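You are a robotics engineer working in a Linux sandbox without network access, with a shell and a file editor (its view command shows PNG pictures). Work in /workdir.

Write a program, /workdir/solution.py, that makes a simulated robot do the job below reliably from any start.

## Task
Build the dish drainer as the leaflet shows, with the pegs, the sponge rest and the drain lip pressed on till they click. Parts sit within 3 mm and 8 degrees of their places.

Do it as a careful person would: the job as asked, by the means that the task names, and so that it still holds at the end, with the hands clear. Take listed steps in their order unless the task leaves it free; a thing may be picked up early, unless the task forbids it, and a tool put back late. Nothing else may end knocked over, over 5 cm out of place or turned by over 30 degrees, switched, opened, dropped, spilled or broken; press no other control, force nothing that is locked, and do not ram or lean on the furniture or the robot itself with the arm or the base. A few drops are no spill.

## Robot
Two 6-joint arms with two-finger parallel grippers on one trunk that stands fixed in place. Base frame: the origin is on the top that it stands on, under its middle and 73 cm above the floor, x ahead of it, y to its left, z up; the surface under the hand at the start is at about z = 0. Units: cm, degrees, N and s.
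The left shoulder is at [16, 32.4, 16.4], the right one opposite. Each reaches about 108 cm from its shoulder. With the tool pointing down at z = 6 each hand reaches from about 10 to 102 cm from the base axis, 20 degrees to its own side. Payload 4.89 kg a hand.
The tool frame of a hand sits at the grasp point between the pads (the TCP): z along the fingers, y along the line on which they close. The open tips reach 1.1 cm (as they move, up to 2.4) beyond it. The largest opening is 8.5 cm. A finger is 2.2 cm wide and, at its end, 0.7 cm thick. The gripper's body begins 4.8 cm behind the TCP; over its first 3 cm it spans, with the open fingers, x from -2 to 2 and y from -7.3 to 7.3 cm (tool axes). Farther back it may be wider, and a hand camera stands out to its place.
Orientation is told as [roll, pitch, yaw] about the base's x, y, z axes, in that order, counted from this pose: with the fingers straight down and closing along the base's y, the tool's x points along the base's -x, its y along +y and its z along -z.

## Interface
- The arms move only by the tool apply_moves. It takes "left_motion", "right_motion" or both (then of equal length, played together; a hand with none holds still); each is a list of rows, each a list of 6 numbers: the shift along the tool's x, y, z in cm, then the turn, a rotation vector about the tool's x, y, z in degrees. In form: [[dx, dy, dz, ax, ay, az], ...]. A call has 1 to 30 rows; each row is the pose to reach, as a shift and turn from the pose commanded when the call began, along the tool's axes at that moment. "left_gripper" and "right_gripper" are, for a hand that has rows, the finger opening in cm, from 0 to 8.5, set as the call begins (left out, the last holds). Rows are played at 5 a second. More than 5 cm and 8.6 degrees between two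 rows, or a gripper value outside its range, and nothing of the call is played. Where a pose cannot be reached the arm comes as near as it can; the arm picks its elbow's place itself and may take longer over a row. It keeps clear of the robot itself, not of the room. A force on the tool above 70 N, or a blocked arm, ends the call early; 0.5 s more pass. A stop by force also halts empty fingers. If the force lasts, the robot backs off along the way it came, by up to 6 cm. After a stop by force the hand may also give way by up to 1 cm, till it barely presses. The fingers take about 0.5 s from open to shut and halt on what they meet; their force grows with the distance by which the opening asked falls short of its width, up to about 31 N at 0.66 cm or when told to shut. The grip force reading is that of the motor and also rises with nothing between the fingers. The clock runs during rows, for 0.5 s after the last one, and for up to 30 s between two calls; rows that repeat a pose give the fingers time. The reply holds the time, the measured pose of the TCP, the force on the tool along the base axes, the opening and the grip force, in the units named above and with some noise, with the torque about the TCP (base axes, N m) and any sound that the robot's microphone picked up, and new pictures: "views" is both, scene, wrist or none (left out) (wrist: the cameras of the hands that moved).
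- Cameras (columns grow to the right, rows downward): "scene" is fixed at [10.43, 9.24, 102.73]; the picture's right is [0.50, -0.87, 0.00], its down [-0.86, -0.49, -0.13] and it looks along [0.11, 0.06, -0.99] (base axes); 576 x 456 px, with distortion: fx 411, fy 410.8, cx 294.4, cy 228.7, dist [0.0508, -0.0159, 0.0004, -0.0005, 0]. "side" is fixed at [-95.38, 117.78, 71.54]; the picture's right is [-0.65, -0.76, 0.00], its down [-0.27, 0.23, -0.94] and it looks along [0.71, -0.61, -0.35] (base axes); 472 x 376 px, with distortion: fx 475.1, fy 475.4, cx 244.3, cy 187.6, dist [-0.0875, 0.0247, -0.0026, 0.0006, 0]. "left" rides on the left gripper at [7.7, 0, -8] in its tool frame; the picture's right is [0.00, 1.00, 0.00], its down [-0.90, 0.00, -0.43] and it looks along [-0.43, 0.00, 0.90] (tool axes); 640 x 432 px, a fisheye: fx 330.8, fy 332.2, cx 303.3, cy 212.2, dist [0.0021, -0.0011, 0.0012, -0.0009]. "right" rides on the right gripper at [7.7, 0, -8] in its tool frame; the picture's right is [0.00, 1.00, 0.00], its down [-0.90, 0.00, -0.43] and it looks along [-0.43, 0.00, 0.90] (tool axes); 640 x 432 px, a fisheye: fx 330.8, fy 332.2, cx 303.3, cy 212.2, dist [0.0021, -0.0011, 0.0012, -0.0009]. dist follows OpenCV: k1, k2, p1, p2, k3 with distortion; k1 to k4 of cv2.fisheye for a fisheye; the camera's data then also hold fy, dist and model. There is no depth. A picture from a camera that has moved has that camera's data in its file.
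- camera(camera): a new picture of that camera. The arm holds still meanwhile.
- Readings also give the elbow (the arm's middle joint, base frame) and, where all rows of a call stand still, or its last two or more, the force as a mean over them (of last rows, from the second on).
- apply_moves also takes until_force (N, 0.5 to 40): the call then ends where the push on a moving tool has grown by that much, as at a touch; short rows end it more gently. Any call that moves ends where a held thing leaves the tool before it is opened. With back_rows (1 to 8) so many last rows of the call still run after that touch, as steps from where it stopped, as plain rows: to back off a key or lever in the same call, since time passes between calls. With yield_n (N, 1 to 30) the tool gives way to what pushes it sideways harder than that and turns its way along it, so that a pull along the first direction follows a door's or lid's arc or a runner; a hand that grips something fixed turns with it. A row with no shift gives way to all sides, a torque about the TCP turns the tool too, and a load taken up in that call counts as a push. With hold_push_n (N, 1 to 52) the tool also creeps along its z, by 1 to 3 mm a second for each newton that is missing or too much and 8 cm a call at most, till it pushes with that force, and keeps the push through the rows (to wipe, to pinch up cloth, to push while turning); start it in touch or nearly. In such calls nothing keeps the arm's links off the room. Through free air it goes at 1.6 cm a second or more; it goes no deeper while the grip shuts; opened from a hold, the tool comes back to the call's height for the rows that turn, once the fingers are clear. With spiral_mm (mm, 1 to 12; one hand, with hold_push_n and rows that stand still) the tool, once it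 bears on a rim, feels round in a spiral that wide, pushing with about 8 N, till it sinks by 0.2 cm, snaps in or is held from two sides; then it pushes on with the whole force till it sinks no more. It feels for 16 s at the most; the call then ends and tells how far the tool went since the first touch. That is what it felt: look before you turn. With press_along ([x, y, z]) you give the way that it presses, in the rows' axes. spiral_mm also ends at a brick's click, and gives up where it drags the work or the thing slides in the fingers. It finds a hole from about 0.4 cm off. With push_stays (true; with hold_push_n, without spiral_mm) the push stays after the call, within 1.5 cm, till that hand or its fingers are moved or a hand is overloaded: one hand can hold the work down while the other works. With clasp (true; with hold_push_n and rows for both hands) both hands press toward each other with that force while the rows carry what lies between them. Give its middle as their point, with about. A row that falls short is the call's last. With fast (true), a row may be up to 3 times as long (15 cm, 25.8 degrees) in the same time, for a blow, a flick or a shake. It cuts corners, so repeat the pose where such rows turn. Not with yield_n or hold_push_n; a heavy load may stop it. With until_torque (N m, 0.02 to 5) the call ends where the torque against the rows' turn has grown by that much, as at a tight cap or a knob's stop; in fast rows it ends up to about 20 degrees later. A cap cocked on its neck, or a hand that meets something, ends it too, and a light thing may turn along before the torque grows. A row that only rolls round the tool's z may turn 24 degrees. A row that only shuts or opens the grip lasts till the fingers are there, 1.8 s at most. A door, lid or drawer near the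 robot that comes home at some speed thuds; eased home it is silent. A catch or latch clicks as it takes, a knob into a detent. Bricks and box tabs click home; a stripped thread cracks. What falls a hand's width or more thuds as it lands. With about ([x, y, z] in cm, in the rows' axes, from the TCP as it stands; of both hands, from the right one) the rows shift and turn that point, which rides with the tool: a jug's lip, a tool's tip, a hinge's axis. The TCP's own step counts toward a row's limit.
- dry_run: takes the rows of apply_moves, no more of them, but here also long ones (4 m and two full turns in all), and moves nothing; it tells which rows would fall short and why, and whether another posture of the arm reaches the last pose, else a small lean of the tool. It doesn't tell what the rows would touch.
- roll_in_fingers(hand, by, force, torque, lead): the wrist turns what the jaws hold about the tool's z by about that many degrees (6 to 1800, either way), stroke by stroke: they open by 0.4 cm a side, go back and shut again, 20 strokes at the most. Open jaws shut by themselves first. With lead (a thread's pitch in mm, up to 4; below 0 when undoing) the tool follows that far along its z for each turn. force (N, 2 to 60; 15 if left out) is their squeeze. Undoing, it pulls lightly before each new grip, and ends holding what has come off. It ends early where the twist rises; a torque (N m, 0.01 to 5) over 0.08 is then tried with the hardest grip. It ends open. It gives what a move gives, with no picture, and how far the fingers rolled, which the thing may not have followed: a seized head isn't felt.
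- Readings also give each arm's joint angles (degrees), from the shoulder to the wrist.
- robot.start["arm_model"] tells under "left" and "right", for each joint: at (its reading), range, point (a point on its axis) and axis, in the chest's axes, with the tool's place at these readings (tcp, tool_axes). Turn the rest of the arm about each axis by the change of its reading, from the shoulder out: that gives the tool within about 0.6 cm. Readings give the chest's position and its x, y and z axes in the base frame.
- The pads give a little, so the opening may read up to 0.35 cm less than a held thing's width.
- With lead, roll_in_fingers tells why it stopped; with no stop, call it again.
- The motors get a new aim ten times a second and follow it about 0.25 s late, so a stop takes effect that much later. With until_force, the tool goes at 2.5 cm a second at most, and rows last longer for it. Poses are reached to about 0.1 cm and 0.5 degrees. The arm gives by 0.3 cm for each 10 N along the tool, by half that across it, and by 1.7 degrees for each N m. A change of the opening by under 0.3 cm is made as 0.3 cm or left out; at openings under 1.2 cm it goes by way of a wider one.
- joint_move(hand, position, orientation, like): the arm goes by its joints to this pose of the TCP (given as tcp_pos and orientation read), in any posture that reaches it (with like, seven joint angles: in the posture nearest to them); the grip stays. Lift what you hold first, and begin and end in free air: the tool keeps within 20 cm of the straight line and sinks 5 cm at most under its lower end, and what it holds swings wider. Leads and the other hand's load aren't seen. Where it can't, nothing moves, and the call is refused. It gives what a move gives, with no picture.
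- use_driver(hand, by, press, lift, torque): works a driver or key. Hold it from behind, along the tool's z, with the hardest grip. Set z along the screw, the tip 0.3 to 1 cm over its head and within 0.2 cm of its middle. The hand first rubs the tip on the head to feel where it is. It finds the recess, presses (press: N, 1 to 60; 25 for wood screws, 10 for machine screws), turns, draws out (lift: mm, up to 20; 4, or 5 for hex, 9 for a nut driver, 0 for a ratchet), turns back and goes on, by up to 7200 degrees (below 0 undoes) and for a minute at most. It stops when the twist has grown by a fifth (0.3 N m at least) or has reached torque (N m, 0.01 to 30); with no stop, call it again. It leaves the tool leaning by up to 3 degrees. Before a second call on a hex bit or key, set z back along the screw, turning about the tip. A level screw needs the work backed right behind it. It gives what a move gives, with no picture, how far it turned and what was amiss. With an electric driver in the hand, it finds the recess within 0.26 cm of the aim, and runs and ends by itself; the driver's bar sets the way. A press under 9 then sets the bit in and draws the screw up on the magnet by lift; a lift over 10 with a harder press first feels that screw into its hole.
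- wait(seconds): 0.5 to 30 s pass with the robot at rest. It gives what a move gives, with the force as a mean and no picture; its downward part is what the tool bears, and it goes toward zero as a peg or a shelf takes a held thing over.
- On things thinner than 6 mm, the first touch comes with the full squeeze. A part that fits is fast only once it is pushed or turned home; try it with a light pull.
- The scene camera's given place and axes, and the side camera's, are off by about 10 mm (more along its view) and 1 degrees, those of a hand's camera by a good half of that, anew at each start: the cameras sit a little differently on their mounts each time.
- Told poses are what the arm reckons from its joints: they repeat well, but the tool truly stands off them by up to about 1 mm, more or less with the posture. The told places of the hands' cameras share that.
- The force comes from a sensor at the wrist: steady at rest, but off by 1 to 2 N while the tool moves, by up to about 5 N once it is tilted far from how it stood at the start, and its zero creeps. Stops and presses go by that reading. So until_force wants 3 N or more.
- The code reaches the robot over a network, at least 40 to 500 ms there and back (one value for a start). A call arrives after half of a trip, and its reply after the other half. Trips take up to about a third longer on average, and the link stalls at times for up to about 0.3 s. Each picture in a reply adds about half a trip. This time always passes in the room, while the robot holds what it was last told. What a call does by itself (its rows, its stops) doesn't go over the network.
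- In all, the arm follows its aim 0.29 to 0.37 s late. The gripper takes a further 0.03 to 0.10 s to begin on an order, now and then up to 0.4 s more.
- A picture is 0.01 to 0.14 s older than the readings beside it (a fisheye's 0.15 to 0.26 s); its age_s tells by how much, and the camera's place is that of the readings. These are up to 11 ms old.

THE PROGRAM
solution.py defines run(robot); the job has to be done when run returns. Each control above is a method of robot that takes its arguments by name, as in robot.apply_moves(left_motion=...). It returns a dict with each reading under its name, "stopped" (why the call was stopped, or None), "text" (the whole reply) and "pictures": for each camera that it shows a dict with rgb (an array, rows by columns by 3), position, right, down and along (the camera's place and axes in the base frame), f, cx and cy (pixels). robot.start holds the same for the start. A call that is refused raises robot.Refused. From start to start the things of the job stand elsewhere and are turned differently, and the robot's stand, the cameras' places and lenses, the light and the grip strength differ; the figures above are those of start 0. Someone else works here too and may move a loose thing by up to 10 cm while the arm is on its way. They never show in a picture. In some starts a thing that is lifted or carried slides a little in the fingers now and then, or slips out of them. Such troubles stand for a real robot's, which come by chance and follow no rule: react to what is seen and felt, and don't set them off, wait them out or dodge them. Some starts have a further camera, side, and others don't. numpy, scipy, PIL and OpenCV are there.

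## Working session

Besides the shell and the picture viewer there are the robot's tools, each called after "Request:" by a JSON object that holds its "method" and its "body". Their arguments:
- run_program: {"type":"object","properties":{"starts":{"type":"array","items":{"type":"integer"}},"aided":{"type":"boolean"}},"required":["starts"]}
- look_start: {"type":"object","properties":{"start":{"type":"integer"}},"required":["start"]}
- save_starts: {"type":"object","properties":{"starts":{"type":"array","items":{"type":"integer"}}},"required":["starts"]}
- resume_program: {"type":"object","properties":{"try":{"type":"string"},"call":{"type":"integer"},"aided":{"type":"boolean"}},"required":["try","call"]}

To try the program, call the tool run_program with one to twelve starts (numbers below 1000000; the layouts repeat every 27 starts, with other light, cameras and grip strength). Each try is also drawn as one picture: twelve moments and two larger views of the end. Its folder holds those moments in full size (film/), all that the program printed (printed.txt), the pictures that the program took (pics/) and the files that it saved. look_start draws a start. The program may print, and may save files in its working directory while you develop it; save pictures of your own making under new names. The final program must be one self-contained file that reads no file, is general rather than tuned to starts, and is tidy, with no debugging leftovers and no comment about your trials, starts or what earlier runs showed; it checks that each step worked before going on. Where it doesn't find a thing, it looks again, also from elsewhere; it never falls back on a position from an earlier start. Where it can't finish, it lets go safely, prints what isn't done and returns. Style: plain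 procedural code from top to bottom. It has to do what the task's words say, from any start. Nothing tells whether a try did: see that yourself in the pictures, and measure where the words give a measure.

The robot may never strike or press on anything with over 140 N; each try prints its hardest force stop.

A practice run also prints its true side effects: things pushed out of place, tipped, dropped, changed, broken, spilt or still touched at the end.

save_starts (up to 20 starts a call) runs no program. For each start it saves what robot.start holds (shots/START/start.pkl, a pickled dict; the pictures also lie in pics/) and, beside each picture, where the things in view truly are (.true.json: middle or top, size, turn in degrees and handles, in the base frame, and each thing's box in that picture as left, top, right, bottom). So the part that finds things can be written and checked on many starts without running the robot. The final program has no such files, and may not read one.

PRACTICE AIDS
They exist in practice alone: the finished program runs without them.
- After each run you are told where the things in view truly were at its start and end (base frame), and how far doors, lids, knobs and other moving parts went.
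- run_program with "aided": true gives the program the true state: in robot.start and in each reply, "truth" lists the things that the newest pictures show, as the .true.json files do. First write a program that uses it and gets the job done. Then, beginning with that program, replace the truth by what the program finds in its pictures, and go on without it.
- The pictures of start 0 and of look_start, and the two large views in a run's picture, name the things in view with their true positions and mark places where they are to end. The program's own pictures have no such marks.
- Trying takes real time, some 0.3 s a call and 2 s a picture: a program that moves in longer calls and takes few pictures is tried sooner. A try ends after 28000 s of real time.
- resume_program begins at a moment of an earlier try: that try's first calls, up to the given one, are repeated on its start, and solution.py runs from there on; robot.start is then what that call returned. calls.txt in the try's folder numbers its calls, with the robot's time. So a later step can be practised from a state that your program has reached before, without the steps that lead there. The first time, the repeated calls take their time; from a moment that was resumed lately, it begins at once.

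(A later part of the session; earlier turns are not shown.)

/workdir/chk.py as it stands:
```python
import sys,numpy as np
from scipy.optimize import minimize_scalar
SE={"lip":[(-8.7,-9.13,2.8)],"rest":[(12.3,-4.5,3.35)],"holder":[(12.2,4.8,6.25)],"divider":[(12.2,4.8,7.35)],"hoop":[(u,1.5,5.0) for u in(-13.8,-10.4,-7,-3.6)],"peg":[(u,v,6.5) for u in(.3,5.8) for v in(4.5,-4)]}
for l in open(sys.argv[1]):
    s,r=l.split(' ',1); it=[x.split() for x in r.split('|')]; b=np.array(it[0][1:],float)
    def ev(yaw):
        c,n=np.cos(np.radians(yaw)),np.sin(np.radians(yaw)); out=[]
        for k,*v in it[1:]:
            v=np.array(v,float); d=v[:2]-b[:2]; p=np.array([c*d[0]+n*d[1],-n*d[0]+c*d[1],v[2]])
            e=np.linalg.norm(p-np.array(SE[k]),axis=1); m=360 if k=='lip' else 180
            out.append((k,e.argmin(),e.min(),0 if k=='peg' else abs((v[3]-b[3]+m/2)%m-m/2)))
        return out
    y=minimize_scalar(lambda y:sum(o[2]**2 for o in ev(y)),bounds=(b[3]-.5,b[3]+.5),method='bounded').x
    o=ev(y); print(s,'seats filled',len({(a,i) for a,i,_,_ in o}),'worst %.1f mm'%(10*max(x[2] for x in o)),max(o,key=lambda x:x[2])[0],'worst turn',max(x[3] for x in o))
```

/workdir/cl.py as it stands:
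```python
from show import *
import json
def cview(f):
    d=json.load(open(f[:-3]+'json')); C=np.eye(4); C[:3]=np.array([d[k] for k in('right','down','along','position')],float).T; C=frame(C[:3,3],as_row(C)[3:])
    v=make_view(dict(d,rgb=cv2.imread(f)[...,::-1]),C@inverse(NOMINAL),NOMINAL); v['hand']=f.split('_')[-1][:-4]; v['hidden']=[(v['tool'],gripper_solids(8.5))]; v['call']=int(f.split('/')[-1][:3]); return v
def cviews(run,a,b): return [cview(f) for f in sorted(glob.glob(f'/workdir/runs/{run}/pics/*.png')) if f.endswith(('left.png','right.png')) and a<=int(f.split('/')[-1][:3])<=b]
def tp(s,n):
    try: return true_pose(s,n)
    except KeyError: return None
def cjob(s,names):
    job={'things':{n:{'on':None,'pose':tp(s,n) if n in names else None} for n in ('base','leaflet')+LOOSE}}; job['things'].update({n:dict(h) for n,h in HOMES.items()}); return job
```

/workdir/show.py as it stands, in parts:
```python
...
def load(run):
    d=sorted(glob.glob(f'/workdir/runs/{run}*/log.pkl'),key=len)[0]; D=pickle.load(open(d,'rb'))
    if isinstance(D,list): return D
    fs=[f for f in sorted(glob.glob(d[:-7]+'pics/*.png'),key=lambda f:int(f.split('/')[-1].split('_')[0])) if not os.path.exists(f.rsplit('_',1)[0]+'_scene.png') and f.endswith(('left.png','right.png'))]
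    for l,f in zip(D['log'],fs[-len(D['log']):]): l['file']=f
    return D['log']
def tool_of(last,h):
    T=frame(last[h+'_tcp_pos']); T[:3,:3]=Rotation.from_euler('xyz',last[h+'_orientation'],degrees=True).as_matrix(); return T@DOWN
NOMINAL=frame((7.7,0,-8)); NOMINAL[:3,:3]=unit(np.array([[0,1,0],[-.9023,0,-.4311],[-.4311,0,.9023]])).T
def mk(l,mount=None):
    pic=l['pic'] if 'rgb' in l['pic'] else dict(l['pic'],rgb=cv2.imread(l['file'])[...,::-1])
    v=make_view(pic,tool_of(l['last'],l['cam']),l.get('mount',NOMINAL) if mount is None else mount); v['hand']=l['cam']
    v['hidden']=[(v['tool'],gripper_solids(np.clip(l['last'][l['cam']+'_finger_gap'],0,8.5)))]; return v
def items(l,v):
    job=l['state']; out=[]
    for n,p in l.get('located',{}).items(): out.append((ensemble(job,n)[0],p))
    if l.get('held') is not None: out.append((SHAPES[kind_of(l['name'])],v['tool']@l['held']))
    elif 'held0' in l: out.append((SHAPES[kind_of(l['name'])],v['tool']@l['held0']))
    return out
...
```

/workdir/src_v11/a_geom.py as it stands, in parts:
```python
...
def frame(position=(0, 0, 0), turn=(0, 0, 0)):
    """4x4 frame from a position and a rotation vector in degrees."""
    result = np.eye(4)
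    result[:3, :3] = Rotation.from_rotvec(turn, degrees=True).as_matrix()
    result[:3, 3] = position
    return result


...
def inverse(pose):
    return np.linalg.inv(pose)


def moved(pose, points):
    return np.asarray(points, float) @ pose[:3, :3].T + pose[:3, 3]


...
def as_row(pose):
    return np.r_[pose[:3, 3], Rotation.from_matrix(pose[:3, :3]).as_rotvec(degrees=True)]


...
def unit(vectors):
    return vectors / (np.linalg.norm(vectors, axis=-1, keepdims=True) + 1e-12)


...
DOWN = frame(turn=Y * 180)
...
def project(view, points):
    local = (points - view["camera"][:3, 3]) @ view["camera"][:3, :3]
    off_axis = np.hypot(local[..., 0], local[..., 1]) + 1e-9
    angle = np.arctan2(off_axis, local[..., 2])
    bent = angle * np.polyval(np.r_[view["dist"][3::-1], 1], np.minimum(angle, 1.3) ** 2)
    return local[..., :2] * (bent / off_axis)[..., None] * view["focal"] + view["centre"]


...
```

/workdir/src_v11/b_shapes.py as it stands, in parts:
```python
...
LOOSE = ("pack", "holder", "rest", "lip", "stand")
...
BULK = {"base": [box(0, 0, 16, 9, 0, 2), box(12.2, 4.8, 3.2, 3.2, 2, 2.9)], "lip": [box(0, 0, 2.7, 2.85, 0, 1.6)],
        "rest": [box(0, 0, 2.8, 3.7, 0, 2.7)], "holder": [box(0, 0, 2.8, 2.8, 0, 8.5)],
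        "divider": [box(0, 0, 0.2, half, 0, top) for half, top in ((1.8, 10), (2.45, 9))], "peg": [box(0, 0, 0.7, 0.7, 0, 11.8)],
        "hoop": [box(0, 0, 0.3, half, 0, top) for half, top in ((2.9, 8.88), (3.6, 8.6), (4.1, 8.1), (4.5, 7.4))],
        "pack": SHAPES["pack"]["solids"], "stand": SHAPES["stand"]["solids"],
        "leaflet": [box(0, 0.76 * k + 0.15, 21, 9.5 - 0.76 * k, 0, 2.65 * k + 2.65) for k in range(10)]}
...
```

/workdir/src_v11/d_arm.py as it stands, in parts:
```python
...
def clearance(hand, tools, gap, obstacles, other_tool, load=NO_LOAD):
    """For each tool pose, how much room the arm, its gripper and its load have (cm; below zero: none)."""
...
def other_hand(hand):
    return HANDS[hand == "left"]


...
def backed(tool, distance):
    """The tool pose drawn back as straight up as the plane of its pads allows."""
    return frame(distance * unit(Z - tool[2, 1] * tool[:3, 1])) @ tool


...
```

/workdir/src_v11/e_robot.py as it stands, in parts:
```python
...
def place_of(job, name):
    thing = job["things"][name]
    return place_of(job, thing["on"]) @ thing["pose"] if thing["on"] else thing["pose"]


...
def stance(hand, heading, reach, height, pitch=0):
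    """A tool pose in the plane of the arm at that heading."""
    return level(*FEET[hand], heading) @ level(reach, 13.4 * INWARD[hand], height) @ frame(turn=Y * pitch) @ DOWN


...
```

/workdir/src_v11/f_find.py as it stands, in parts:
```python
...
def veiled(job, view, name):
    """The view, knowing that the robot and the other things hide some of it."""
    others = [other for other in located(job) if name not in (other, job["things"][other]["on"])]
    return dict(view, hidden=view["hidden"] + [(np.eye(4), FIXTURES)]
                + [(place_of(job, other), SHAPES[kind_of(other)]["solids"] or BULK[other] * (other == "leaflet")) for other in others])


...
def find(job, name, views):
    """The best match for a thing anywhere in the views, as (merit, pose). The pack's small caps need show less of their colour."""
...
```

```bash
cd /workdir && cat > ends35.txt <<'E'
112 base 22.5 -0.6 1.5 -120|hoop 25.6 1.8 5.0 60|hoop 27.3 4.7 5.0 60|hoop 29.1 7.6 5.0 -120|hoop 30.8 10.5 5.0 -120|holder 20.4 -13.5 6.3 -121|divider 20.4 -13.6 7.4 -121|peg 26.2 -3.1 6.5 0|peg 18.9 1.2 6.5 0|peg 16.1 -3.6 6.5 0|peg 23.4 -7.9 6.5 0|rest 12.4 -8.8 3.4 -120|lip 18.9 11.6 2.8 -120
113 base 25.4 -2.7 1.5 162|hoop 38.0 -8.4 5.0 162|hoop 34.8 -7.4 5.0 162|hoop 31.5 -6.3 5.0 162|hoop 28.3 -5.3 5.0 162|holder 12.4 -3.5 6.3 162|divider 12.4 -3.5 7.4 -18|peg 26.4 1.1 6.5 0|peg 21.2 2.8 6.5 0|peg 23.7 -6.9 6.5 0|peg 18.5 -5.2 6.5 0|rest 15.2 5.4 3.4 -18|lip 36.6 3.4 2.8 162
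114 base 29.0 2.7 1.5 -13|hoop 25.8 4.9 5.0 167|hoop 22.5 5.7 5.0 167|hoop 19.1 6.5 5.0 167|hoop 15.8 7.2 5.0 168|holder 42.0 4.7 6.3 167|divider 42.0 4.8 7.4 -13|peg 33.7 -2.5 6.5 0|peg 35.7 5.8 6.5 0|peg 28.4 -1.3 6.5 0|peg 30.3 7.0 6.5 0|rest 39.9 -4.4 3.4 167|lip 18.4 -4.4 2.8 -13
115 base 19.2 17.0 1.5 9|hoop 15.4 17.9 5.0 -171|hoop 5.3 16.3 5.0 -171|hoop 12.0 17.4 5.0 -171|hoop 8.7 16.9 5.0 -171|holder 30.6 23.7 6.3 -171|divider 30.6 23.7 7.4 9|peg 25.6 13.9 6.5 0|peg 20.2 13.1 6.5 0|peg 24.3 22.4 6.5 0|peg 18.9 21.5 6.5 0|rest 32.0 14.5 3.4 -172|lip 12.0 6.5 2.8 9
116 base 34.0 3.9 1.5 -180|hoop 47.7 2.5 5.0 -180|hoop 44.4 2.5 5.0 -180|hoop 41.0 2.5 5.0 -180|hoop 37.6 2.5 5.0 -180|holder 21.8 -1.0 6.3 -179|divider 21.8 -0.9 7.4 1|peg 33.7 -0.6 6.5 0|peg 28.2 -0.7 6.5 0|peg 33.6 7.9 6.5 0|peg 28.1 7.8 6.5 0|rest 21.7 8.3 3.4 -179|lip 42.6 13.2 2.8 -180
117 base 24.3 -10.7 1.5 -97|hoop 27.0 -0.6 5.0 83|hoop 27.4 2.8 5.0 -97|hoop 26.7 -4.0 5.0 -96|hoop 26.3 -7.3 5.0 -97|holder 27.6 -23.4 6.3 84|divider 27.6 -23.3 7.4 -97|peg 28.8 -11.6 6.5 0|peg 20.4 -10.6 6.5 0|peg 28.2 -17.0 6.5 0|peg 19.7 -16.1 6.5 0|rest 18.4 -22.3 3.4 83|lip 16.2 -1.0 2.8 -97
118 base 25.5 -9.4 1.5 -91|hoop 27.2 0.9 5.0 -91|hoop 27.1 -2.4 5.0 -91|hoop 27.3 4.4 5.0 -91|hoop 27.1 -5.8 5.0 -91|holder 30.1 -21.7 6.3 89|divider 30.1 -21.7 7.4 -91|peg 30.0 -9.8 6.5 0|peg 21.5 -9.7 6.5 0|peg 29.9 -15.3 6.5 0|peg 21.4 -15.2 6.5 0|rest 20.7 -21.5 3.4 89|lip 16.4 -0.5 2.8 -91
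119 base 25.6 -10.6 1.5 -177|hoop 39.4 -11.3 5.0 -177|hoop 36.0 -11.5 5.0 -177|hoop 32.7 -11.7 5.0 -177|hoop 29.2 -11.9 5.0 -177|holder 13.6 -16.2 6.3 3|divider 13.6 -16.2 7.4 3|peg 25.0 -6.6 6.5 0|peg 19.5 -7.0 6.5 0|peg 25.6 -15.1 6.5 0|peg 20.1 -15.4 6.5 0|rest 13.1 -6.8 3.4 4|lip 33.7 -0.8 2.8 -177
120 base 26.7 -5.8 1.5 -50|hoop 23.4 0.6 5.0 -50|hoop 25.6 -2.1 5.0 -50|hoop 21.2 3.2 5.0 -50|hoop 19.0 5.8 5.0 -50|holder 38.2 -12.2 6.3 130|divider 38.2 -12.1 7.4 -50|peg 30.4 -3.2 6.5 0|peg 33.9 -7.4 6.5 0|peg 23.9 -8.6 6.5 0|peg 27.4 -12.9 6.5 0|rest 31.1 -18.0 3.4 130|lip 14.0 -5.0 2.8 -50
121 base 22.5 18.4 1.5 -171|hoop 36.4 19.0 5.0 -172|hoop 33.0 18.4 5.0 -172|hoop 29.6 17.9 5.0 -171|hoop 26.3 17.5 5.0 -172|holder 11.2 11.9 6.3 9|divider 11.2 11.9 7.4 8|peg 22.9 13.9 6.5 0|peg 17.4 13.1 6.5 0|peg 21.6 22.3 6.5 0|peg 16.2 21.5 6.5 0|rest 9.7 21.1 3.4 8|lip 29.7 28.9 2.8 -172
122 base 18.3 -3.7 1.5 82|hoop 16.4 -7.1 5.0 -98|hoop 15.9 -10.5 5.0 -98|hoop 15.4 -13.8 5.0 -98|hoop 15.0 -17.2 5.0 -98|holder 15.2 9.0 6.3 -97|divider 15.1 9.0 7.4 -97|peg 23.1 1.4 6.5 0|peg 22.3 -4.0 6.5 0|peg 14.6 2.6 6.5 0|peg 13.9 -2.9 6.5 0|rest 24.4 7.8 3.4 82|lip 26.3 -13.6 2.8 82
123 base 19.7 -0.4 1.5 -98|hoop 21.7 2.9 5.0 -98|hoop 22.1 6.3 5.0 -98|hoop 22.6 9.7 5.0 -98|hoop 23.1 13.0 5.0 -98|holder 22.7 -13.2 6.3 83|divider 22.7 -13.2 7.4 -98|peg 24.1 -1.3 6.5 0|peg 15.7 -0.2 6.5 0|peg 23.4 -6.8 6.5 0|peg 14.9 -5.6 6.5 0|rest 13.5 -11.9 3.4 82|lip 11.7 9.5 2.8 -98
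E
python chk.py ends35.txt; cat > sheet.py <<'E'
import glob,cv2,numpy as np,sys
rows=[]
for spec in sys.argv[1:]:
    run,a,b=spec.split(':'); fs=[f for f in sorted(glob.glob(f'runs/{run}/pics/*.png')) if f.endswith(('left.png','right.png'))][int(a):int(b)]
    ims=[]
    for f in fs:
        im=cv2.resize(cv2.imread(f),(200,135),interpolation=cv2.INTER_AREA); cv2.putText(im,run[-3:]+' '+f.split('/')[-1][:5],(2,12),0,0.45,(0,255,255),1); ims.append(im)
    ims+=[0*ims[0]]*(-len(ims)%9); rows+=[np.hstack(ims[i:i+9]) for i in range(0,len(ims),9)]
cv2.imwrite('v/a.png',np.vstack(rows))
E
python sheet.py 035_start113:18:36 035_start116:18:36 035_start117:18:45
```

```text
112 seats filled 12 worst 1.6 mm lip worst turn 1.0
113 seats filled 12 worst 1.6 mm lip worst turn 0.0
114 seats filled 12 worst 1.5 mm lip worst turn 1.0
115 seats filled 12 worst 1.3 mm lip worst turn 1.0
116 seats filled 12 worst 1.2 mm divider worst turn 1.0
117 seats filled 12 worst 1.3 mm peg worst turn 1.0
118 seats filled 12 worst 1.4 mm rest worst turn 0.0
119 seats filled 12 worst 1.6 mm lip worst turn 1.0
120 seats filled 12 worst 1.4 mm rest worst turn 0.0
121 seats filled 12 worst 1.9 mm lip worst turn 1.0
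122 seats filled 12 worst 1.4 mm peg worst turn 1.0
123 seats filled 12 worst 1.7 mm lip worst turn 1.0
```

View /workdir/v/a.png

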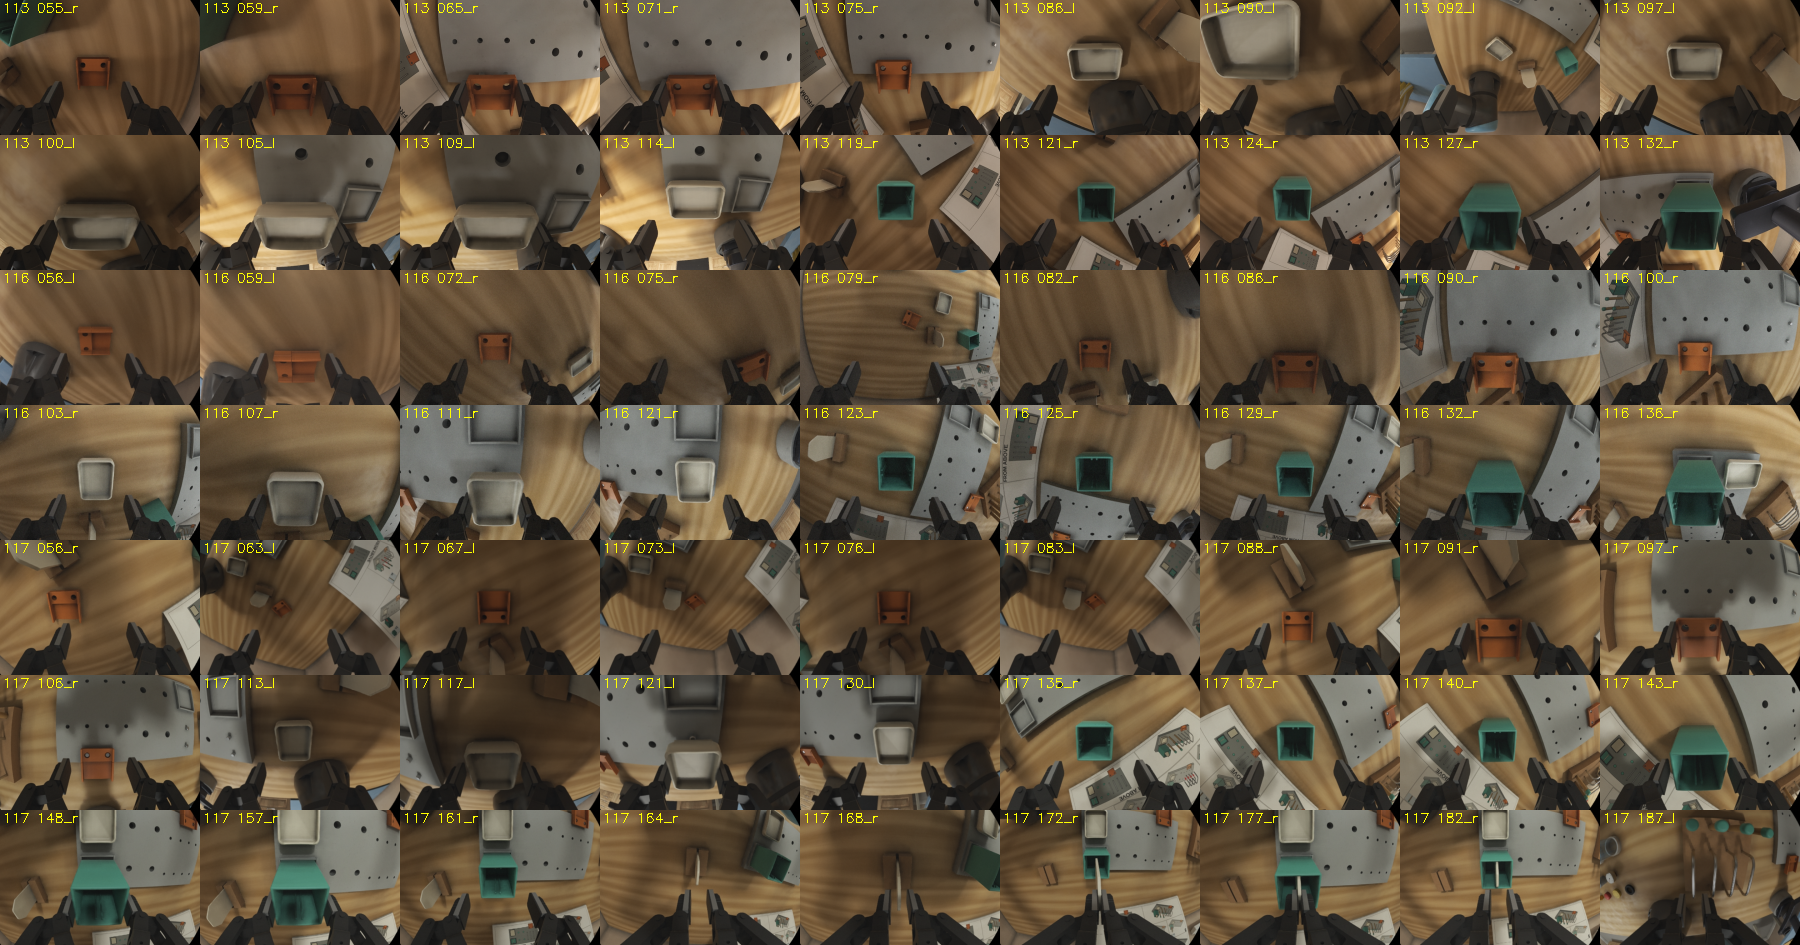

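```bash
cd /workdir && sed -n 42,78p runs/035_start117/calls.txt | tr '\n' ';'; python - <<'E'
import cv2,numpy as np,json
ims=[]
for n in ('063_left','067_left','073_left','076_left'):
    ims.append((255*(cv2.imread(f'/workdir/runs/035_start117/pics/{n}.png')/255)**.6).astype(np.uint8)); print(n,{k:v for k,v in json.load(open(f'/workdir/runs/035_start117/pics/{n}.json')).items() if k in('position','right','along')})
cv2.imwrite('/workdir/v/a.png',np.vstack([np.hstack(ims[:2]),np.hstack(ims[2:])]))
E
cat src/g_job.py | sed -n 28,168p
```

```text
42 185.4 s apply_moves;43 191.0 s apply_moves;44 198.2 s apply_moves;45 199.4 s apply_moves;46 202.3 s dry_run;47 210.1 s apply_moves;48 211.3 s apply_moves;49 212.8 s apply_moves;50 216.8 s apply_moves;51 218.8 s apply_moves;52 227.3 s apply_moves;53 228.5 s apply_moves;54 231.4 s dry_run;55 239.0 s apply_moves;56 240.2 s apply_moves;57 241.7 s apply_moves;58 245.6 s apply_moves;59 247.6 s apply_moves;60 256.2 s apply_moves;61 257.4 s apply_moves;62 270.4 s apply_moves;63 270.8 s dry_run;64 275.6 s apply_moves;65 276.8 s apply_moves;66 278.4 s apply_moves;67 282.4 s apply_moves;68 283.6 s apply_moves;69 285.7 s apply_moves;70 287.9 s apply_moves;71 295.4 s apply_moves;72 297.2 s apply_moves;73 298.4 s apply_moves;74 300.5 s apply_moves;75 301.9 s apply_moves;76 304.1 s apply_moves;77 307.0 s apply_moves;78 309.6 s apply_moves;063_left {'position': [35.74, -23.84, 33.86], 'right': [0.9077, 0.4197, -0.0042], 'along': [0.2087, -0.4601, -0.863]}
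067_left {'position': [43.63, -46.05, 17.89], 'right': [-0.4707, -0.8823, -0.0025], 'along': [-0.2328, 0.1269, -0.9642]}
073_left {'position': [30.32, -20.68, 28.23], 'right': [0.9307, 0.366, -0.0023], 'along': [0.2601, -0.6656, -0.6996]}
076_left {'position': [43.76, -46.07, 17.84], 'right': [-0.4744, -0.8803, -0.001], 'along': [-0.2356, 0.1281, -0.9633]}
LIFT, HOVER = 5, 6


def grip_of(pose, lean, width):
    return {"pose": pose, "lean": lean, "width": width, "open": min(width + 1.5, 8.5)}


def grips(choices, most_lean):
    """The ways to hold a standing part: the tool's pose in the part's frame, its lean, and the openings."""
    result = []
    for lean in range(-most_lean, most_lean + 1, 10):
        low = 0.4 + 0.9 * np.cos(np.radians(lean)) + 1.1 * abs(np.sin(np.radians(lean)))
        for turn, (x, y, z), width in choices:
            for flip in (90, -90):
                pose = level(x, y, z + max(0, low - 1.3) * (z < 3), turn + flip) @ frame(turn=Y * lean) @ DOWN
                result.append(grip_of(pose @ frame(Z * (0.9 - fingertip(width))), lean, width))
    return result


def lying_grips(job, name, place):
    """The ways to take a part that lies so: from above, and as deep as what is under it allows."""
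    result = []
    part, things = part_balls(name, place), obstacles(job, [name]) + [(np.eye(4), [box(0, 0, 200, 200, -9, 0)])]
    for turn, point, width in LYING_GRIPS[kind_of(name)]:
        across = (place @ level(0, 0, 0, turn))[:3, 0]
        slope = np.degrees(np.arcsin(across[2]))
        if abs(slope) > (8 if kind_of(name) in ("hoop", "peg") else 40):
            continue
        middle = level(*moved(place, point), np.degrees(np.arctan2(across[1], across[0]))) @ frame(turn=-Y * slope * (abs(slope) > 8))
        opened = gripper_balls(min(width + 1.5, 8.5))
        balls = np.r_[gripper_balls(width), opened]
        for flip, lean in product((90, -90), (0, 15, -15, 30, -30)):
            deepest = middle @ level(0, 0, 0, flip) @ frame(turn=Y * lean) @ DOWN @ frame(Z * (0.9 - fingertip(width)))
            tools = np.array([backed(deepest, distance) for distance in np.linspace(0, 0.9, 31)])
            tools = tools[box_gaps(carried_along(tools, balls), balls[:, 3], things) > 0.055][:1]
            if len(tools) and ball_gaps(carried_along(tools, opened), opened[:, 3], part[None, :, :3], part[:, 3])[0] > 0:
                result.append(grip_of(inverse(place) @ tools[0], lean, width))
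    return result


def plans(job, name, source, targets, choices, hands=None):
    """Ways to take a part from the source pose to one of the target poses, the better ones first."""
    parkings = {hand: parking_poses(job, hand) for hand in HANDS}
    swings = {hand: free_headings(job, hand, 0.1) for hand in HANDS}

    def leaning(least, most):
        for rank in range(max(map(len, parkings.values()))):
            found = [plan for hand in hands or job["hands"] for parked in parkings[other_hand(hand)][rank:rank + 1]
                     for grip in choices if least <= abs(grip["lean"]) <= most
                     for plan in placings(job, name, [source] + targets, dict(grip, hand=hand, parked=parked), swings[hand])]
            for plan in sorted(found, key=lambda plan: plan["cost"])[:8]:
                start, end = raised(source @ plan["pose"], LIFT), raised(plan["target"] @ plan["pose"], FITS[kind_of(name)][0] + 1.5)
                lack, plan["way"] = route(plan["hand"], start, end, plan["width"], obstacles(job, [name]), plan["parked"],
                                          part_balls(name, inverse(plan["pose"])))
                if lack < 0.01:
                    yield plan

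    for leans in ((0, 10), (11, 20), (21, 90)):
        yield from islice(leaning(*leans), 16)


def placings(job, name, places, grip, swing):
    """Plans, with their costs, for the best two of the later places to which this grip can take the part from the first."""
    hand, tools = grip["hand"], np.array(places) @ grip["pose"]
    arm = arm_model(hand, tools)
    usable = (arm["slack"] > 0) & (arm["heading"] > swing[0]) & (arm["heading"] < swing[1])
    if not (usable[0] and usable[1:].any()):
        return []
    stack = [backed(tool, height) for tool in tools for height in (0, 2, 4, HOVER, HOVER + 4)]
    rooms = clearance(hand, stack, grip["open"], obstacles(job, [name]), grip["parked"]).reshape(len(tools), -1).min(1)
    rooms, rolls = np.minimum(rooms[0], rooms * usable), arm["roll"]
    reach = np.linalg.norm(tools[:, :3, 3] - FEET[hand], axis=1)
    costs = (abs(grip["lean"] + 3) / 10 + grip["width"] / 2 + np.maximum(np.maximum(reach[0], reach) - 60, 0) / 15
             + (abs(rolls[0]) + np.abs(rolls) + np.abs(rolls - rolls[0])) / 350 + 0.3 / (np.abs(rooms) + 0.1))
    return [dict(grip, target=places[k], cost=costs[k]) for k in np.argsort(costs) if k and rooms[k] >= 0.05][:2]


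def choose(job, name, candidates):
    """The first plan that the robot's own dry run passes, with the idle arm put out of its way; or None. No grip gets a third try."""
    for plan in islice(candidates, 60):
        hand, grip = plan["hand"], place_of(job, name) @ plan["pose"]
        tries = sum(other == hand and distance_between(grip, pose) < 0.6 for other, pose in job["tried"])
        if tries < 2 and step_aside(job, other_hand(hand), plan["parked"]):
            way = way_to(job, hand, backed(grip, HOVER), plan["parked"], plan["open"])
            if way and in_reach(job, hand, [way, [grip], plan["way"], [plan["target"] @ plan["pose"]]]):
                job["tried"].append((hand, grip))
                return plan
    return None


def seat_poses(job, name, spot):
    return [place_of(job, "base") @ level(*spot, turn) for turn in FITS[kind_of(name)][2]]


def standing_grips(name):
    return grips(GRIPS[kind_of(name)], 20 if name in SHIFTING_GRIPS else 40)


def free_places(job, name, near):
    """Places on the table with room around them, the roomier and nearer ones first."""
    places = np.array([(x, y, 0) for x in range(18, 56, 4) for y in range(-50, 50, 4)], float)
    free = box_gaps(places[:, None] + Z, 0, obstacles(job, [name]))
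    far = np.min([np.linalg.norm(places - foot, axis=1) for foot in FEET.values()], axis=0)
    usable = (free > 6) & (far > 28)
    costs = np.linalg.norm(places - near, axis=1) - 4 * np.minimum(free, 10)
    return places[usable][np.argsort(costs[usable])][:24:2]


def good_places(job, name, spot, near):
    """Free poses on the table, near that point, from which a part can be taken to its seat with an upright hand."""
    poses = (level(*place, yaw) for place in free_places(job, name, near) for yaw in range(0, 360, 45))
    seats, upright = seat_poses(job, name, spot), grips(GRIPS[name], 10)
    return list(islice((pose for pose in poses if next(plans(job, name, pose, seats, upright), None)), 24))


def meetings(job, name, held, targets, choices):
    """Plans for the other hand to take over a part that is held so, each with the part's pose in the air between the arms."""
    giver, taker, things = held["hand"], other_hand(held["hand"]), obstacles(job, [name])
    poses = np.tile(np.eye(4), (5000, 1, 1))
    poses[:, :3, :3] = Rotation.from_quat(RANDOM.normal(size=(len(poses), 4))).as_matrix()
    poses[:, :3, 3] = RANDOM.uniform((28, -15, 24), (46, 15, 38), (len(poses), 3))

    def strain(hand, tools):
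        arm = arm_model(hand, tools)
        return (2 * (1 + tools[:, 2, 2]) ** 2 + 3 * tools[:, 2, 1] ** 2 + (arm["roll"] / 150) ** 2
                + 10 * np.maximum(1 - arm["slack"] / 4, 0))

    def roomy(hand, tool, gap, other):
        tools = np.array([tool @ frame(-Z * back) for back in (0, 2, 4, 8)])
        arm, hand_beside = arm_model(hand, tools), whole_arm(other_hand(hand), other[None], gripper_balls(8.5))
        return clearance(hand, tools, gap, things, other).min() > 0 and ball_gaps(arm["centres"][:, :20], arm["radii"][:20], *hand_beside[:2]).min() > 4

    giving, found = poses @ inverse(held["pose"]), []
    for grip in choices:
        costs = strain(giver, giving) + strain(taker, poses @ grip["pose"]) + abs(grip["lean"] + 3) / 10
        found += [(costs[k], k, grip) for k in np.argsort(costs)[:4]]
    for _, k, grip in sorted(found, key=lambda item: item[0]):
        taking = poses[k] @ grip["pose"]
        if roomy(giver, giving[k], held["open"], taking) and roomy(taker, taking, grip["open"], giving[k]):
            for plan in islice(plans(job, name, poses[k], targets, [grip], [taker]), 1):
                yield dict(plan, meeting=poses[k])
```

View /workdir/v/a.png

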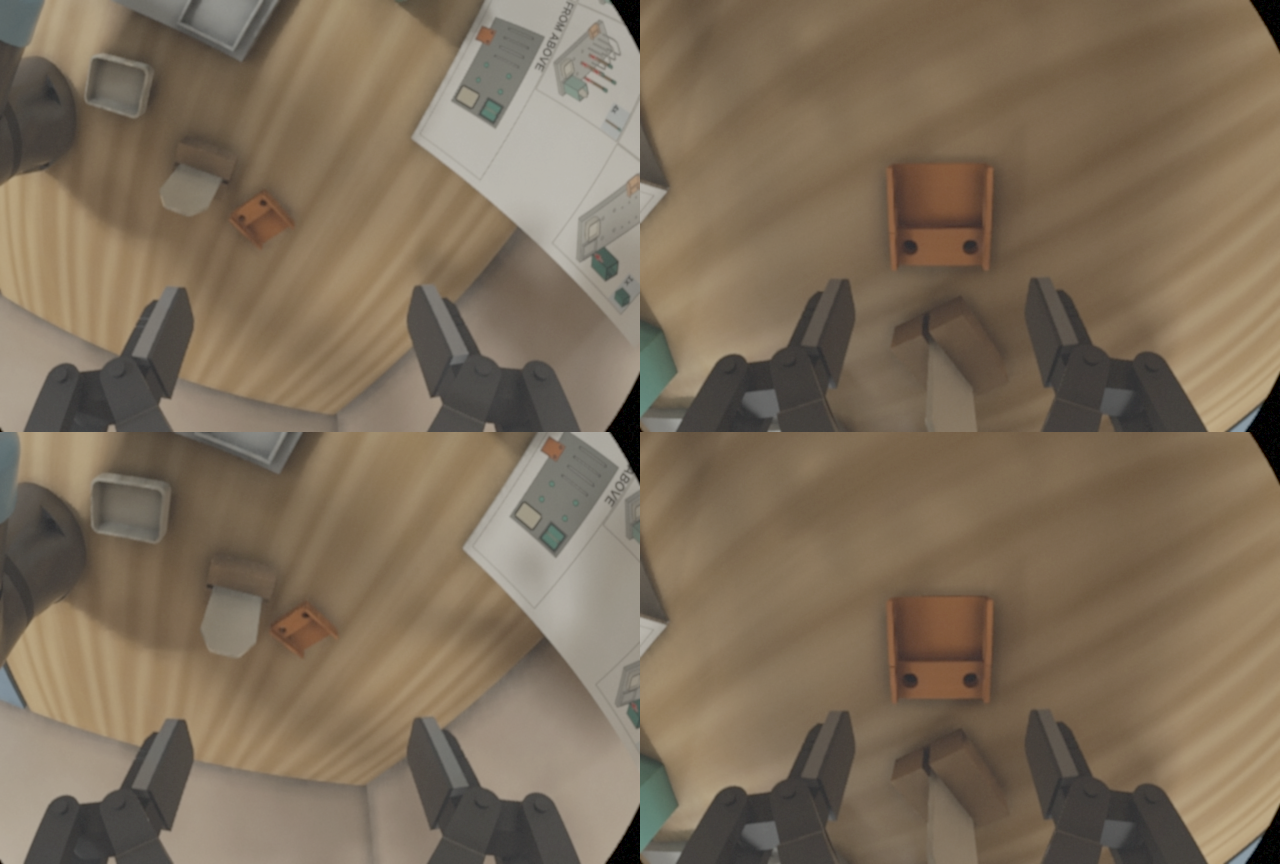

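```bash
cd /workdir && cmp solution.py final_v11.py && cat > solution.py <<'E'
def run(robot):
    print(robot.start["text"][:900])
    print(robot.start["stopped"])
    for i in range(3):
        r = robot.wait(seconds=1)
        print(r["left_tcp_pos"], r["left_orientation"], r["left_wrist_force"])
E
```

```text
(no output)
```

Request:
{"method": "resume_program", "body": {"try": "035_start117", "call": 58}}

```text
start 117: the program ran to its end; ended at 252 s after 3 calls; force stops 0; side effects: dd divider is still touched; picture: runs/036_start117/film.png
truly, at the start (base frame, cm): drainer base middle [24.3, -10.7, 1.5], turned -97.0 degrees; plate hoop middle [21.9, 29.4, 4.8], turned -104.0 degrees; plate hoop middle [21.0, 25.9, 4.8], turned -104.0 degrees; plate hoop middle [20.1, 22.4, 4.8], turned -104.0 degrees; plate hoop middle [19.3, 19.0, 4.8], turned -104.0 degrees; cutlery holder middle [41.8, -12.0, 4.3], turned 144.0 degrees; cutlery divider middle [31.3, -40.1, 5.4], turned -89.0 degrees; bottle peg middle [30.6, 27.3, 6.3], turned 76.0 degrees; bottle peg middle [29.7, 23.8, 6.3], turned 76.0 degrees; bottle peg middle [28.9, 20.3, 6.3], turned 76.0 degrees; bottle peg middle [28.0, 16.8, 6.3], turned 76.0 degrees; sponge rest middle [19.3, -34.2, 1.4], turned 93.0 degrees; drain lip middle [44.0, -39.7, 0.8], turned 62.0 degrees; drainer leaflet middle [60.1, -6.6, 13.3], turned -90.0 degrees; slotted block middle [31.3, -40.1, 1.2], turned -89.0 degrees; packing block middle [23.1, 23.6, 1.6], turned -104.0 degrees
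truly, at the end (base frame, cm): drainer base middle [24.3, -10.7, 1.5], turned -97.0 degrees; plate hoop middle [21.9, 29.4, 4.8], turned -104.0 degrees; plate hoop middle [21.0, 25.9, 4.8], turned -104.0 degrees; plate hoop middle [20.1, 22.4, 4.8], turned -104.0 degrees; plate hoop middle [19.3, 19.0, 4.8], turned -104.0 degrees; cutlery holder middle [41.8, -12.0, 4.3], turned 144.0 degrees; cutlery divider middle [31.4, -40.1, 5.4], turned -89.0 degrees; bottle peg middle [30.6, 27.3, 6.3], turned 76.0 degrees; bottle peg middle [29.7, 23.8, 6.3], turned 76.0 degrees; bottle peg middle [28.9, 20.3, 6.3], turned 76.0 degrees; bottle peg middle [28.0, 16.8, 6.3], turned 76.0 degrees; sponge rest middle [19.3, -34.2, 1.4], turned 93.0 degrees; drain lip middle [39.8, -43.9, 0.8], turned 62.0 degrees; slotted block middle [31.3, -40.1, 1.2], turned -89.0 degrees; drainer leaflet middle [60.1, -6.6, 13.3], turned -90.0 degrees
time_s: 245.6
left_tcp_pos: [38.31, -43.08, 3.13]
left_orientation: [0.0, 9.8, 151.2]
left_wrist_force: [0.2, 0.2, 1.3]
left_mean force: [-0.38, 0.34, 6.15]
left_moment: [0.02, 0.1, 0.01]
left_finger_gap: 6.91
left_grasp_force: 0.1
left_joint angles: [62.2, 65.6, 0.0, 36.8, 110.6, 95.3, -147.0]
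left_elbow: [23.5, 7.41, 33.98]
right_tcp_pos: [29.5, -36.2, 56.0]
right_orientation: [-0.2, 0.1, -19.9]
right_wrist_force: [0.4, -0.1, -0.9]
right_mean force: [0.24, -0.14, -0.72]
right_moment: [0.04, 0.02, 0.03]
right_finger_gap: 6.91
right_grasp_force: 0.0
right_joint angles: [-19.4, -26.8, 0.0, 75.4, 48.5, 90.2, 0.5]
right_elbow: [-11.79, -35.02, 54.31]
left joints allow a turn about the tool's z of: [20.0, -320.0]
chest position: [-0.01, 0.0, 16.41]
chest axes: [[1.0, 0.0, 0.0], [0.0, 1.0, 0.0], [0.0, 0.0, 1.0]]
stopped in row 15 (left hand): the force on the tool changed by as much as was as
stopped in row 15 (left hand): the force on the tool changed by as much as was asked; the commanded pose now lies on the row's line, as far along as the tool got
[38.31, -43.08, 3.13] [0.0, 9.8, 151.2] [-0.1, 0.3, 1.2]
[38.31, -43.08, 3.13] [0.0, 9.8, 151.2] [0.1, 0.1, 1.5]
[38.31, -43.08, 3.13] [0.0, 9.8, 151.2] [0.0, 0.1, 1.4]
```

```bash
cd /workdir && cp final_v11.py solution.py
```

```text
(no output)
```

```bash
cd /workdir && sed -n 1,90p src/d_arm.py && cat > t56.py <<'E'
from cl import *
T=frame([38.31,-43.08,3.13]); T[:3,:3]=Rotation.from_euler('xyz',[0,9.8,151.2],degrees=True).as_matrix(); T=T@DOWN
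job=cjob(117,['base','leaflet']+list(LOOSE)); D=place_of(job,'divider')
print(moved(inverse(T)@D,[(0,y,z) for y,z in((-2.42,8.05),(-1.2,10),(1.2,10),(2.42,8.05))]))
for dz in (0,-.3,-.6): print(clearance('left',[backed(T,dz)],6.9,[(D,BULK['divider'])],stance('right',0,20,56)))
V=cviews('035_start117',1,18)
for v in V:
    m,p=find(job,'stand',[veiled(job,v,'stand')]); print(v['call'],m,None if p is None else as_row(p))
E
python t56.py
```

```text
# ---------------------------------------------------------------- the arms and the room

FEET = {"left": np.array([6, 42, 0.0]), "right": np.array([6, -42, 0.0])}
INWARD = {"left": -1, "right": 1}
UPPER_ARM, FOREARM = 42.5, 39.2
MAST = [box(-4, 0, 8.5, 4.5, 0, 14), box(-8, 0, 7, 3, 0, 120)]
NO_LOAD = np.zeros((0, 4))


def gripper_balls(gap):
    """Balls (x, y, z, radius) in the tool's frame that cover the gripper; the bulky ones include some room to spare."""
    tip, half = fingertip(gap), gap / 2
    balls = [(0, 0, -11, 4.8), (0, 0, -15, 4.8), (5, 0, -10.5, 3), (7.9, 1, -9.3, 3), (7.9, -1, -9.3, 3)]
    for side in (1, -1):
        balls += [(x, side * (half + 0.38), tip - z, 0.38) for x in (-0.75, 0, 0.75) for z in (0.38, 1.1, 1.8)]
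        balls += [(x, side * (half + 0.75), tip - z, 0.8) for x in (-0.5, 0.5) for z in (2.5, 3.5)]
        balls += [(0, side * (half + 1.4), tip - 5.4, 2.1), (0, side * (half / 2 + 3), -6.8, 2.6)]
    return np.array(balls)


def arm_model(hand, tools):
    """For each tool pose: balls that cover the arm, how far it is from its limits (cm), its heading and its last joint's angle."""
    side, shoulder = INWARD[hand], FEET[hand] + 16.4 * Z
    axis = tools[:, :3, 2]
    wrist = tools[:, :3, 3] - 24.2 * axis
    out = np.linalg.norm((wrist - shoulder)[:, :2], axis=1)
    heading = np.arctan2(*(wrist - shoulder).T[1::-1]) - side * np.arcsin(np.minimum(1, 13.4 / out))
    ahead = np.c_[np.cos(heading), np.sin(heading), 0 * heading]
    leftward = np.cross(Z, ahead)
    inward = side * leftward
    link = unit(np.cross(axis, leftward))
    knuckle = wrist - 10 * link - 13.4 * inward
    span = np.linalg.norm(knuckle - shoulder, axis=1)
    swing = np.arccos(np.clip((span ** 2 + UPPER_ARM ** 2 - FOREARM ** 2) / (2 * span * UPPER_ARM), -1, 1))
    lean = np.arctan2(((knuckle - shoulder) * ahead).sum(1), (knuckle - shoulder)[:, 2]) - swing
    elbow = shoulder + UPPER_ARM * (np.sin(lean)[:, None] * ahead + np.cos(lean)[:, None] * Z)
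    roll = np.arctan2((tools[:, :3, 1] * link).sum(1), (tools[:, :3, 1] * np.cross(link, axis)).sum(1))
    limbs = [(shoulder - 12 * Z + 0 * elbow, shoulder + 0 * elbow, 6, 3), (shoulder + 13.2 * inward, elbow + 13.2 * inward, 8.6, 8),
             (elbow, knuckle, 6, 9), (knuckle - inward, knuckle + 13.4 * inward, 5, 4),
             (wrist - 12 * link, wrist, 5, 4), (wrist - 2 * axis, wrist + 6 * axis, 4.5, 3)]
    return {"centres": np.stack([a + t * (b - a) for a, b, _, count in limbs for t in np.linspace(0, 1, count)], 1),
            "radii": np.concatenate([[radius] * count for _, _, radius, count in limbs]),
            "slack": np.min([span - 16.3, (80.3 - span) / 2, out - 15, (171 - np.degrees(np.abs(roll))) / 5,
                             20 * (0.92 - np.abs((axis * leftward).sum(1)))], axis=0),
            "heading": np.degrees(heading), "roll": np.degrees(roll)}


def ball_gaps(centres, radii, others, other_radii):
    distances = np.linalg.norm(centres[:, :, None] - others[:, None], axis=-1)
    return (distances - radii[:, None] - other_radii).min((1, 2))


def box_gaps(centres, radii, obstacles):
    least = np.full(len(centres), np.inf)
    for pose, solids in obstacles:
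        local = moved(inverse(pose), centres)
        for low, high in solids:
            beyond = np.maximum(low - local, local - high)
            distances = np.linalg.norm(np.maximum(beyond, 0), axis=-1) + np.minimum(beyond.max(-1), 0)
            least = np.minimum(least, (distances - radii).min(1))
    return least


def whole_arm(hand, tools, balls):
    """Centres and radii of the balls that cover the arm and then the given ones on its tool; and the arm's slack."""
    arm = arm_model(hand, tools)
    return np.concatenate([arm["centres"], carried_along(tools, balls)], 1), np.r_[arm["radii"], balls[:, 3]], arm["slack"]


def clearance(hand, tools, gap, obstacles, other_tool, load=NO_LOAD):
    """For each tool pose, how much room the arm, its gripper and its load have (cm; below zero: none)."""
    balls = np.r_[gripper_balls(gap), load]
    centres, radii, slack = whole_arm(hand, np.array(tools), balls)
    hand_part = slice(-len(balls) - 3, None)
    return np.min([slack, box_gaps(centres[:, 3:], radii[3:], obstacles), (centres[..., 2] - radii)[:, 3:].min(1),
                   ball_gaps(centres[:, hand_part], radii[hand_part], centres[:, :11], radii[:11]),
                   ball_gaps(centres, radii, *whole_arm(other_hand(hand), other_tool[None], gripper_balls(8.5))[:2]) - 0.5], axis=0)


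def other_hand(hand):
    return HANDS[hand == "left"]


def straight(start, end, step=4.4):
    """Poses from start (left out) to end, each within one row of the last."""
    turn = Rotation.from_matrix(end[:3, :3] @ start[:3, :3].T).as_rotvec(degrees=True)
    shift = end[:3, 3] - start[:3, 3]
    count = int(np.ceil(max(np.linalg.norm(shift) / step, np.linalg.norm(turn) / 7.8, 1)))
[[-8.632  1.968 -6.89 ]
 [-7.257  1.362 -8.631]
 [-5.204  0.169 -8.277]
 [-4.493 -0.437 -6.175]]
[0.595]
[0.401]
[0.218]
2 0.6357333567183473 [ 31.93  -40.821   0.      0.      0.     96.169]
5 0 None
8 0.6178382665528472 [ 31.891 -41.511   0.      0.      0.     95.606]
10 0.11639321906223105 [49.275  6.062  0.     0.     0.    24.943]
13 0.196640351813164 [ 18.689 -34.286   0.      0.      0.    174.543]
16 0 None
```

```bash
cd /workdir && ls runs/036_start117 runs/036_start117/film runs/036_start117/pics
```

```text
runs/036_start117:
calls.txt
film
film.png
printed.txt
solution.py

runs/036_start117/film:
00_0s.png
01_13s.png
02_27s.png
03_67s.png
04_79s.png
05_92s.png
06_112s.png
07_126s.png
08_175s.png
09_198s.png
10_227s.png
11_252s.png
```

View /workdir/runs/036_start117/film.png

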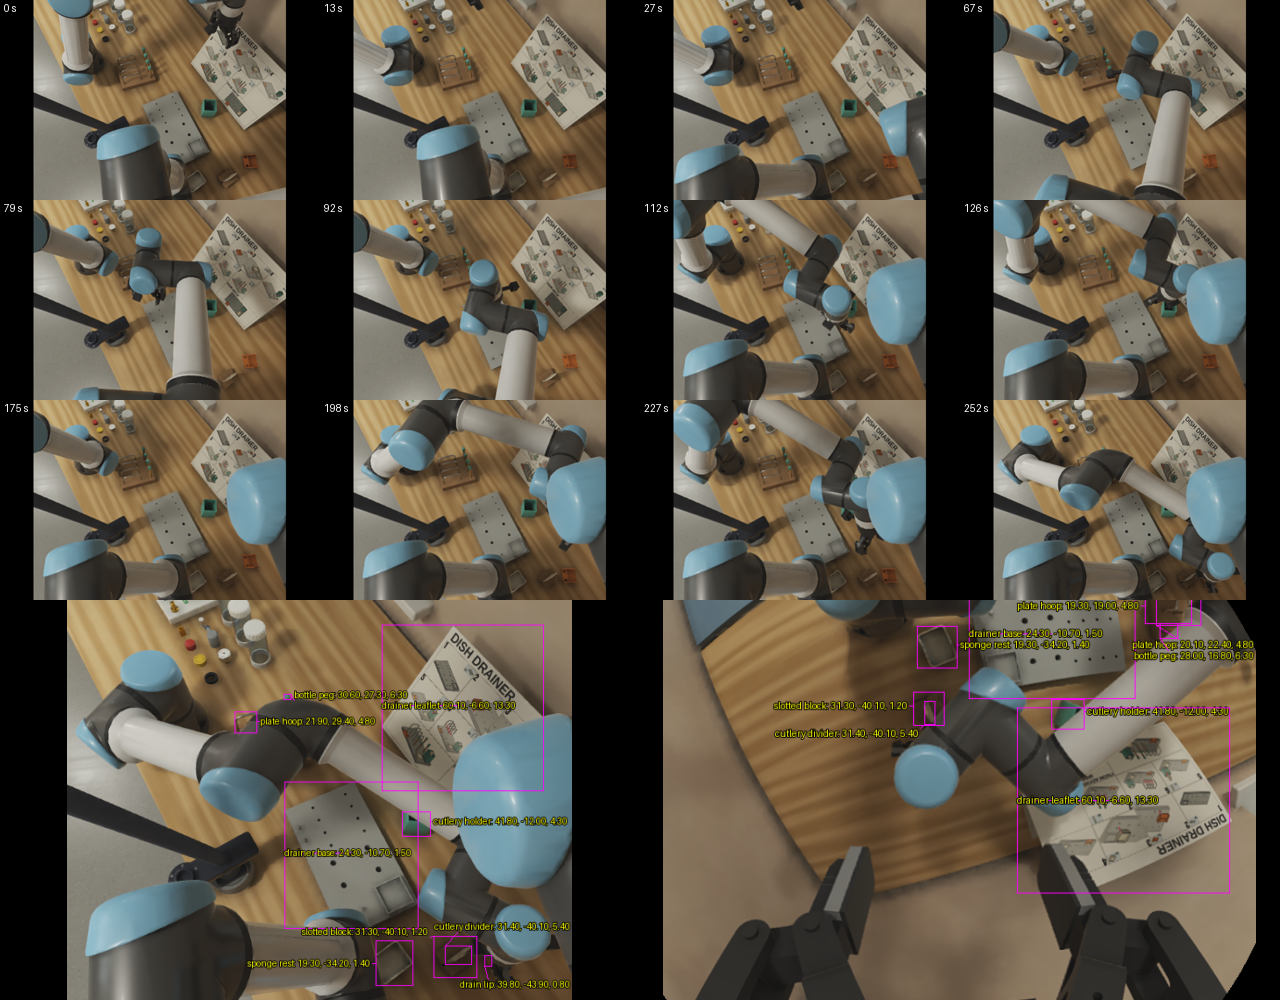

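```bash
cd /workdir && cat > t57.py <<'E'
from cl import *
res=[]
for run in ('033_start6','032_start1','032_start3','032_start5','032_start9','030_start10','030_start12','030_start19'):
    try: L=load(run)
    except Exception as e: continue
    for l in L:
        if 'file' not in l: continue
        h=l['cam']; o=other_hand(h); C=tool_of(l['last'],h)@l.get('mount',NOMINAL); T=tool_of(l['last'],o); p=moved(T,(0,0,-9))
        d=p-C[:3,3]; r=np.linalg.norm(d)
        if r<45 and unit(d)@C[:3,2]>.8: res.append((abs(unit(d)@T[:3,1]),r,l,T))
res.sort(key=lambda x:-x[0]); ims=[]
for a,r,l,T in res[:4]:
    v=mk(l); im=(255*(v['image'][...,::-1]/255)**.5).astype(np.uint8); px=project(v,moved(T,[(0,0,-9)]))[0]; s=3
    im=cv2.resize(im,None,fx=s,fy=s,interpolation=cv2.INTER_CUBIC)
    for q,c in (((-5.2,.17,-8.28),(0,0,255)),((-7.26,1.36,-8.63),(255,0,0)),((7.7,0,-8),(0,255,0)),((0,0,0),(0,255,255))):
        cv2.circle(im,tuple((project(v,moved(T,[q]))[0]*s).astype(int).tolist()),5,c,-1)
    im=cv2.copyMakeBorder(im,400,400,400,400,0); x,y=(px*s+400).astype(int); ims.append(cv2.resize(im[y-380:y+380,x-380:x+380],(560,560))); print(a,r,l['file'])
cv2.imwrite('v/a.png',np.vstack([np.hstack(ims[:2]),np.hstack(ims[2:])]))
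E
python t57.py
```

```text
0.5376221845401575 25.877182002272665 /workdir/runs/033_start6/pics/380_left.png
0.4510445264348194 27.560429488175647 /workdir/runs/033_start6/pics/377_left.png
0.33611735112303187 24.230892484653076 /workdir/runs/030_start10/pics/208_left.png
0.32036037791552663 24.17306800233219 /workdir/runs/032_start5/pics/191_right.png
```

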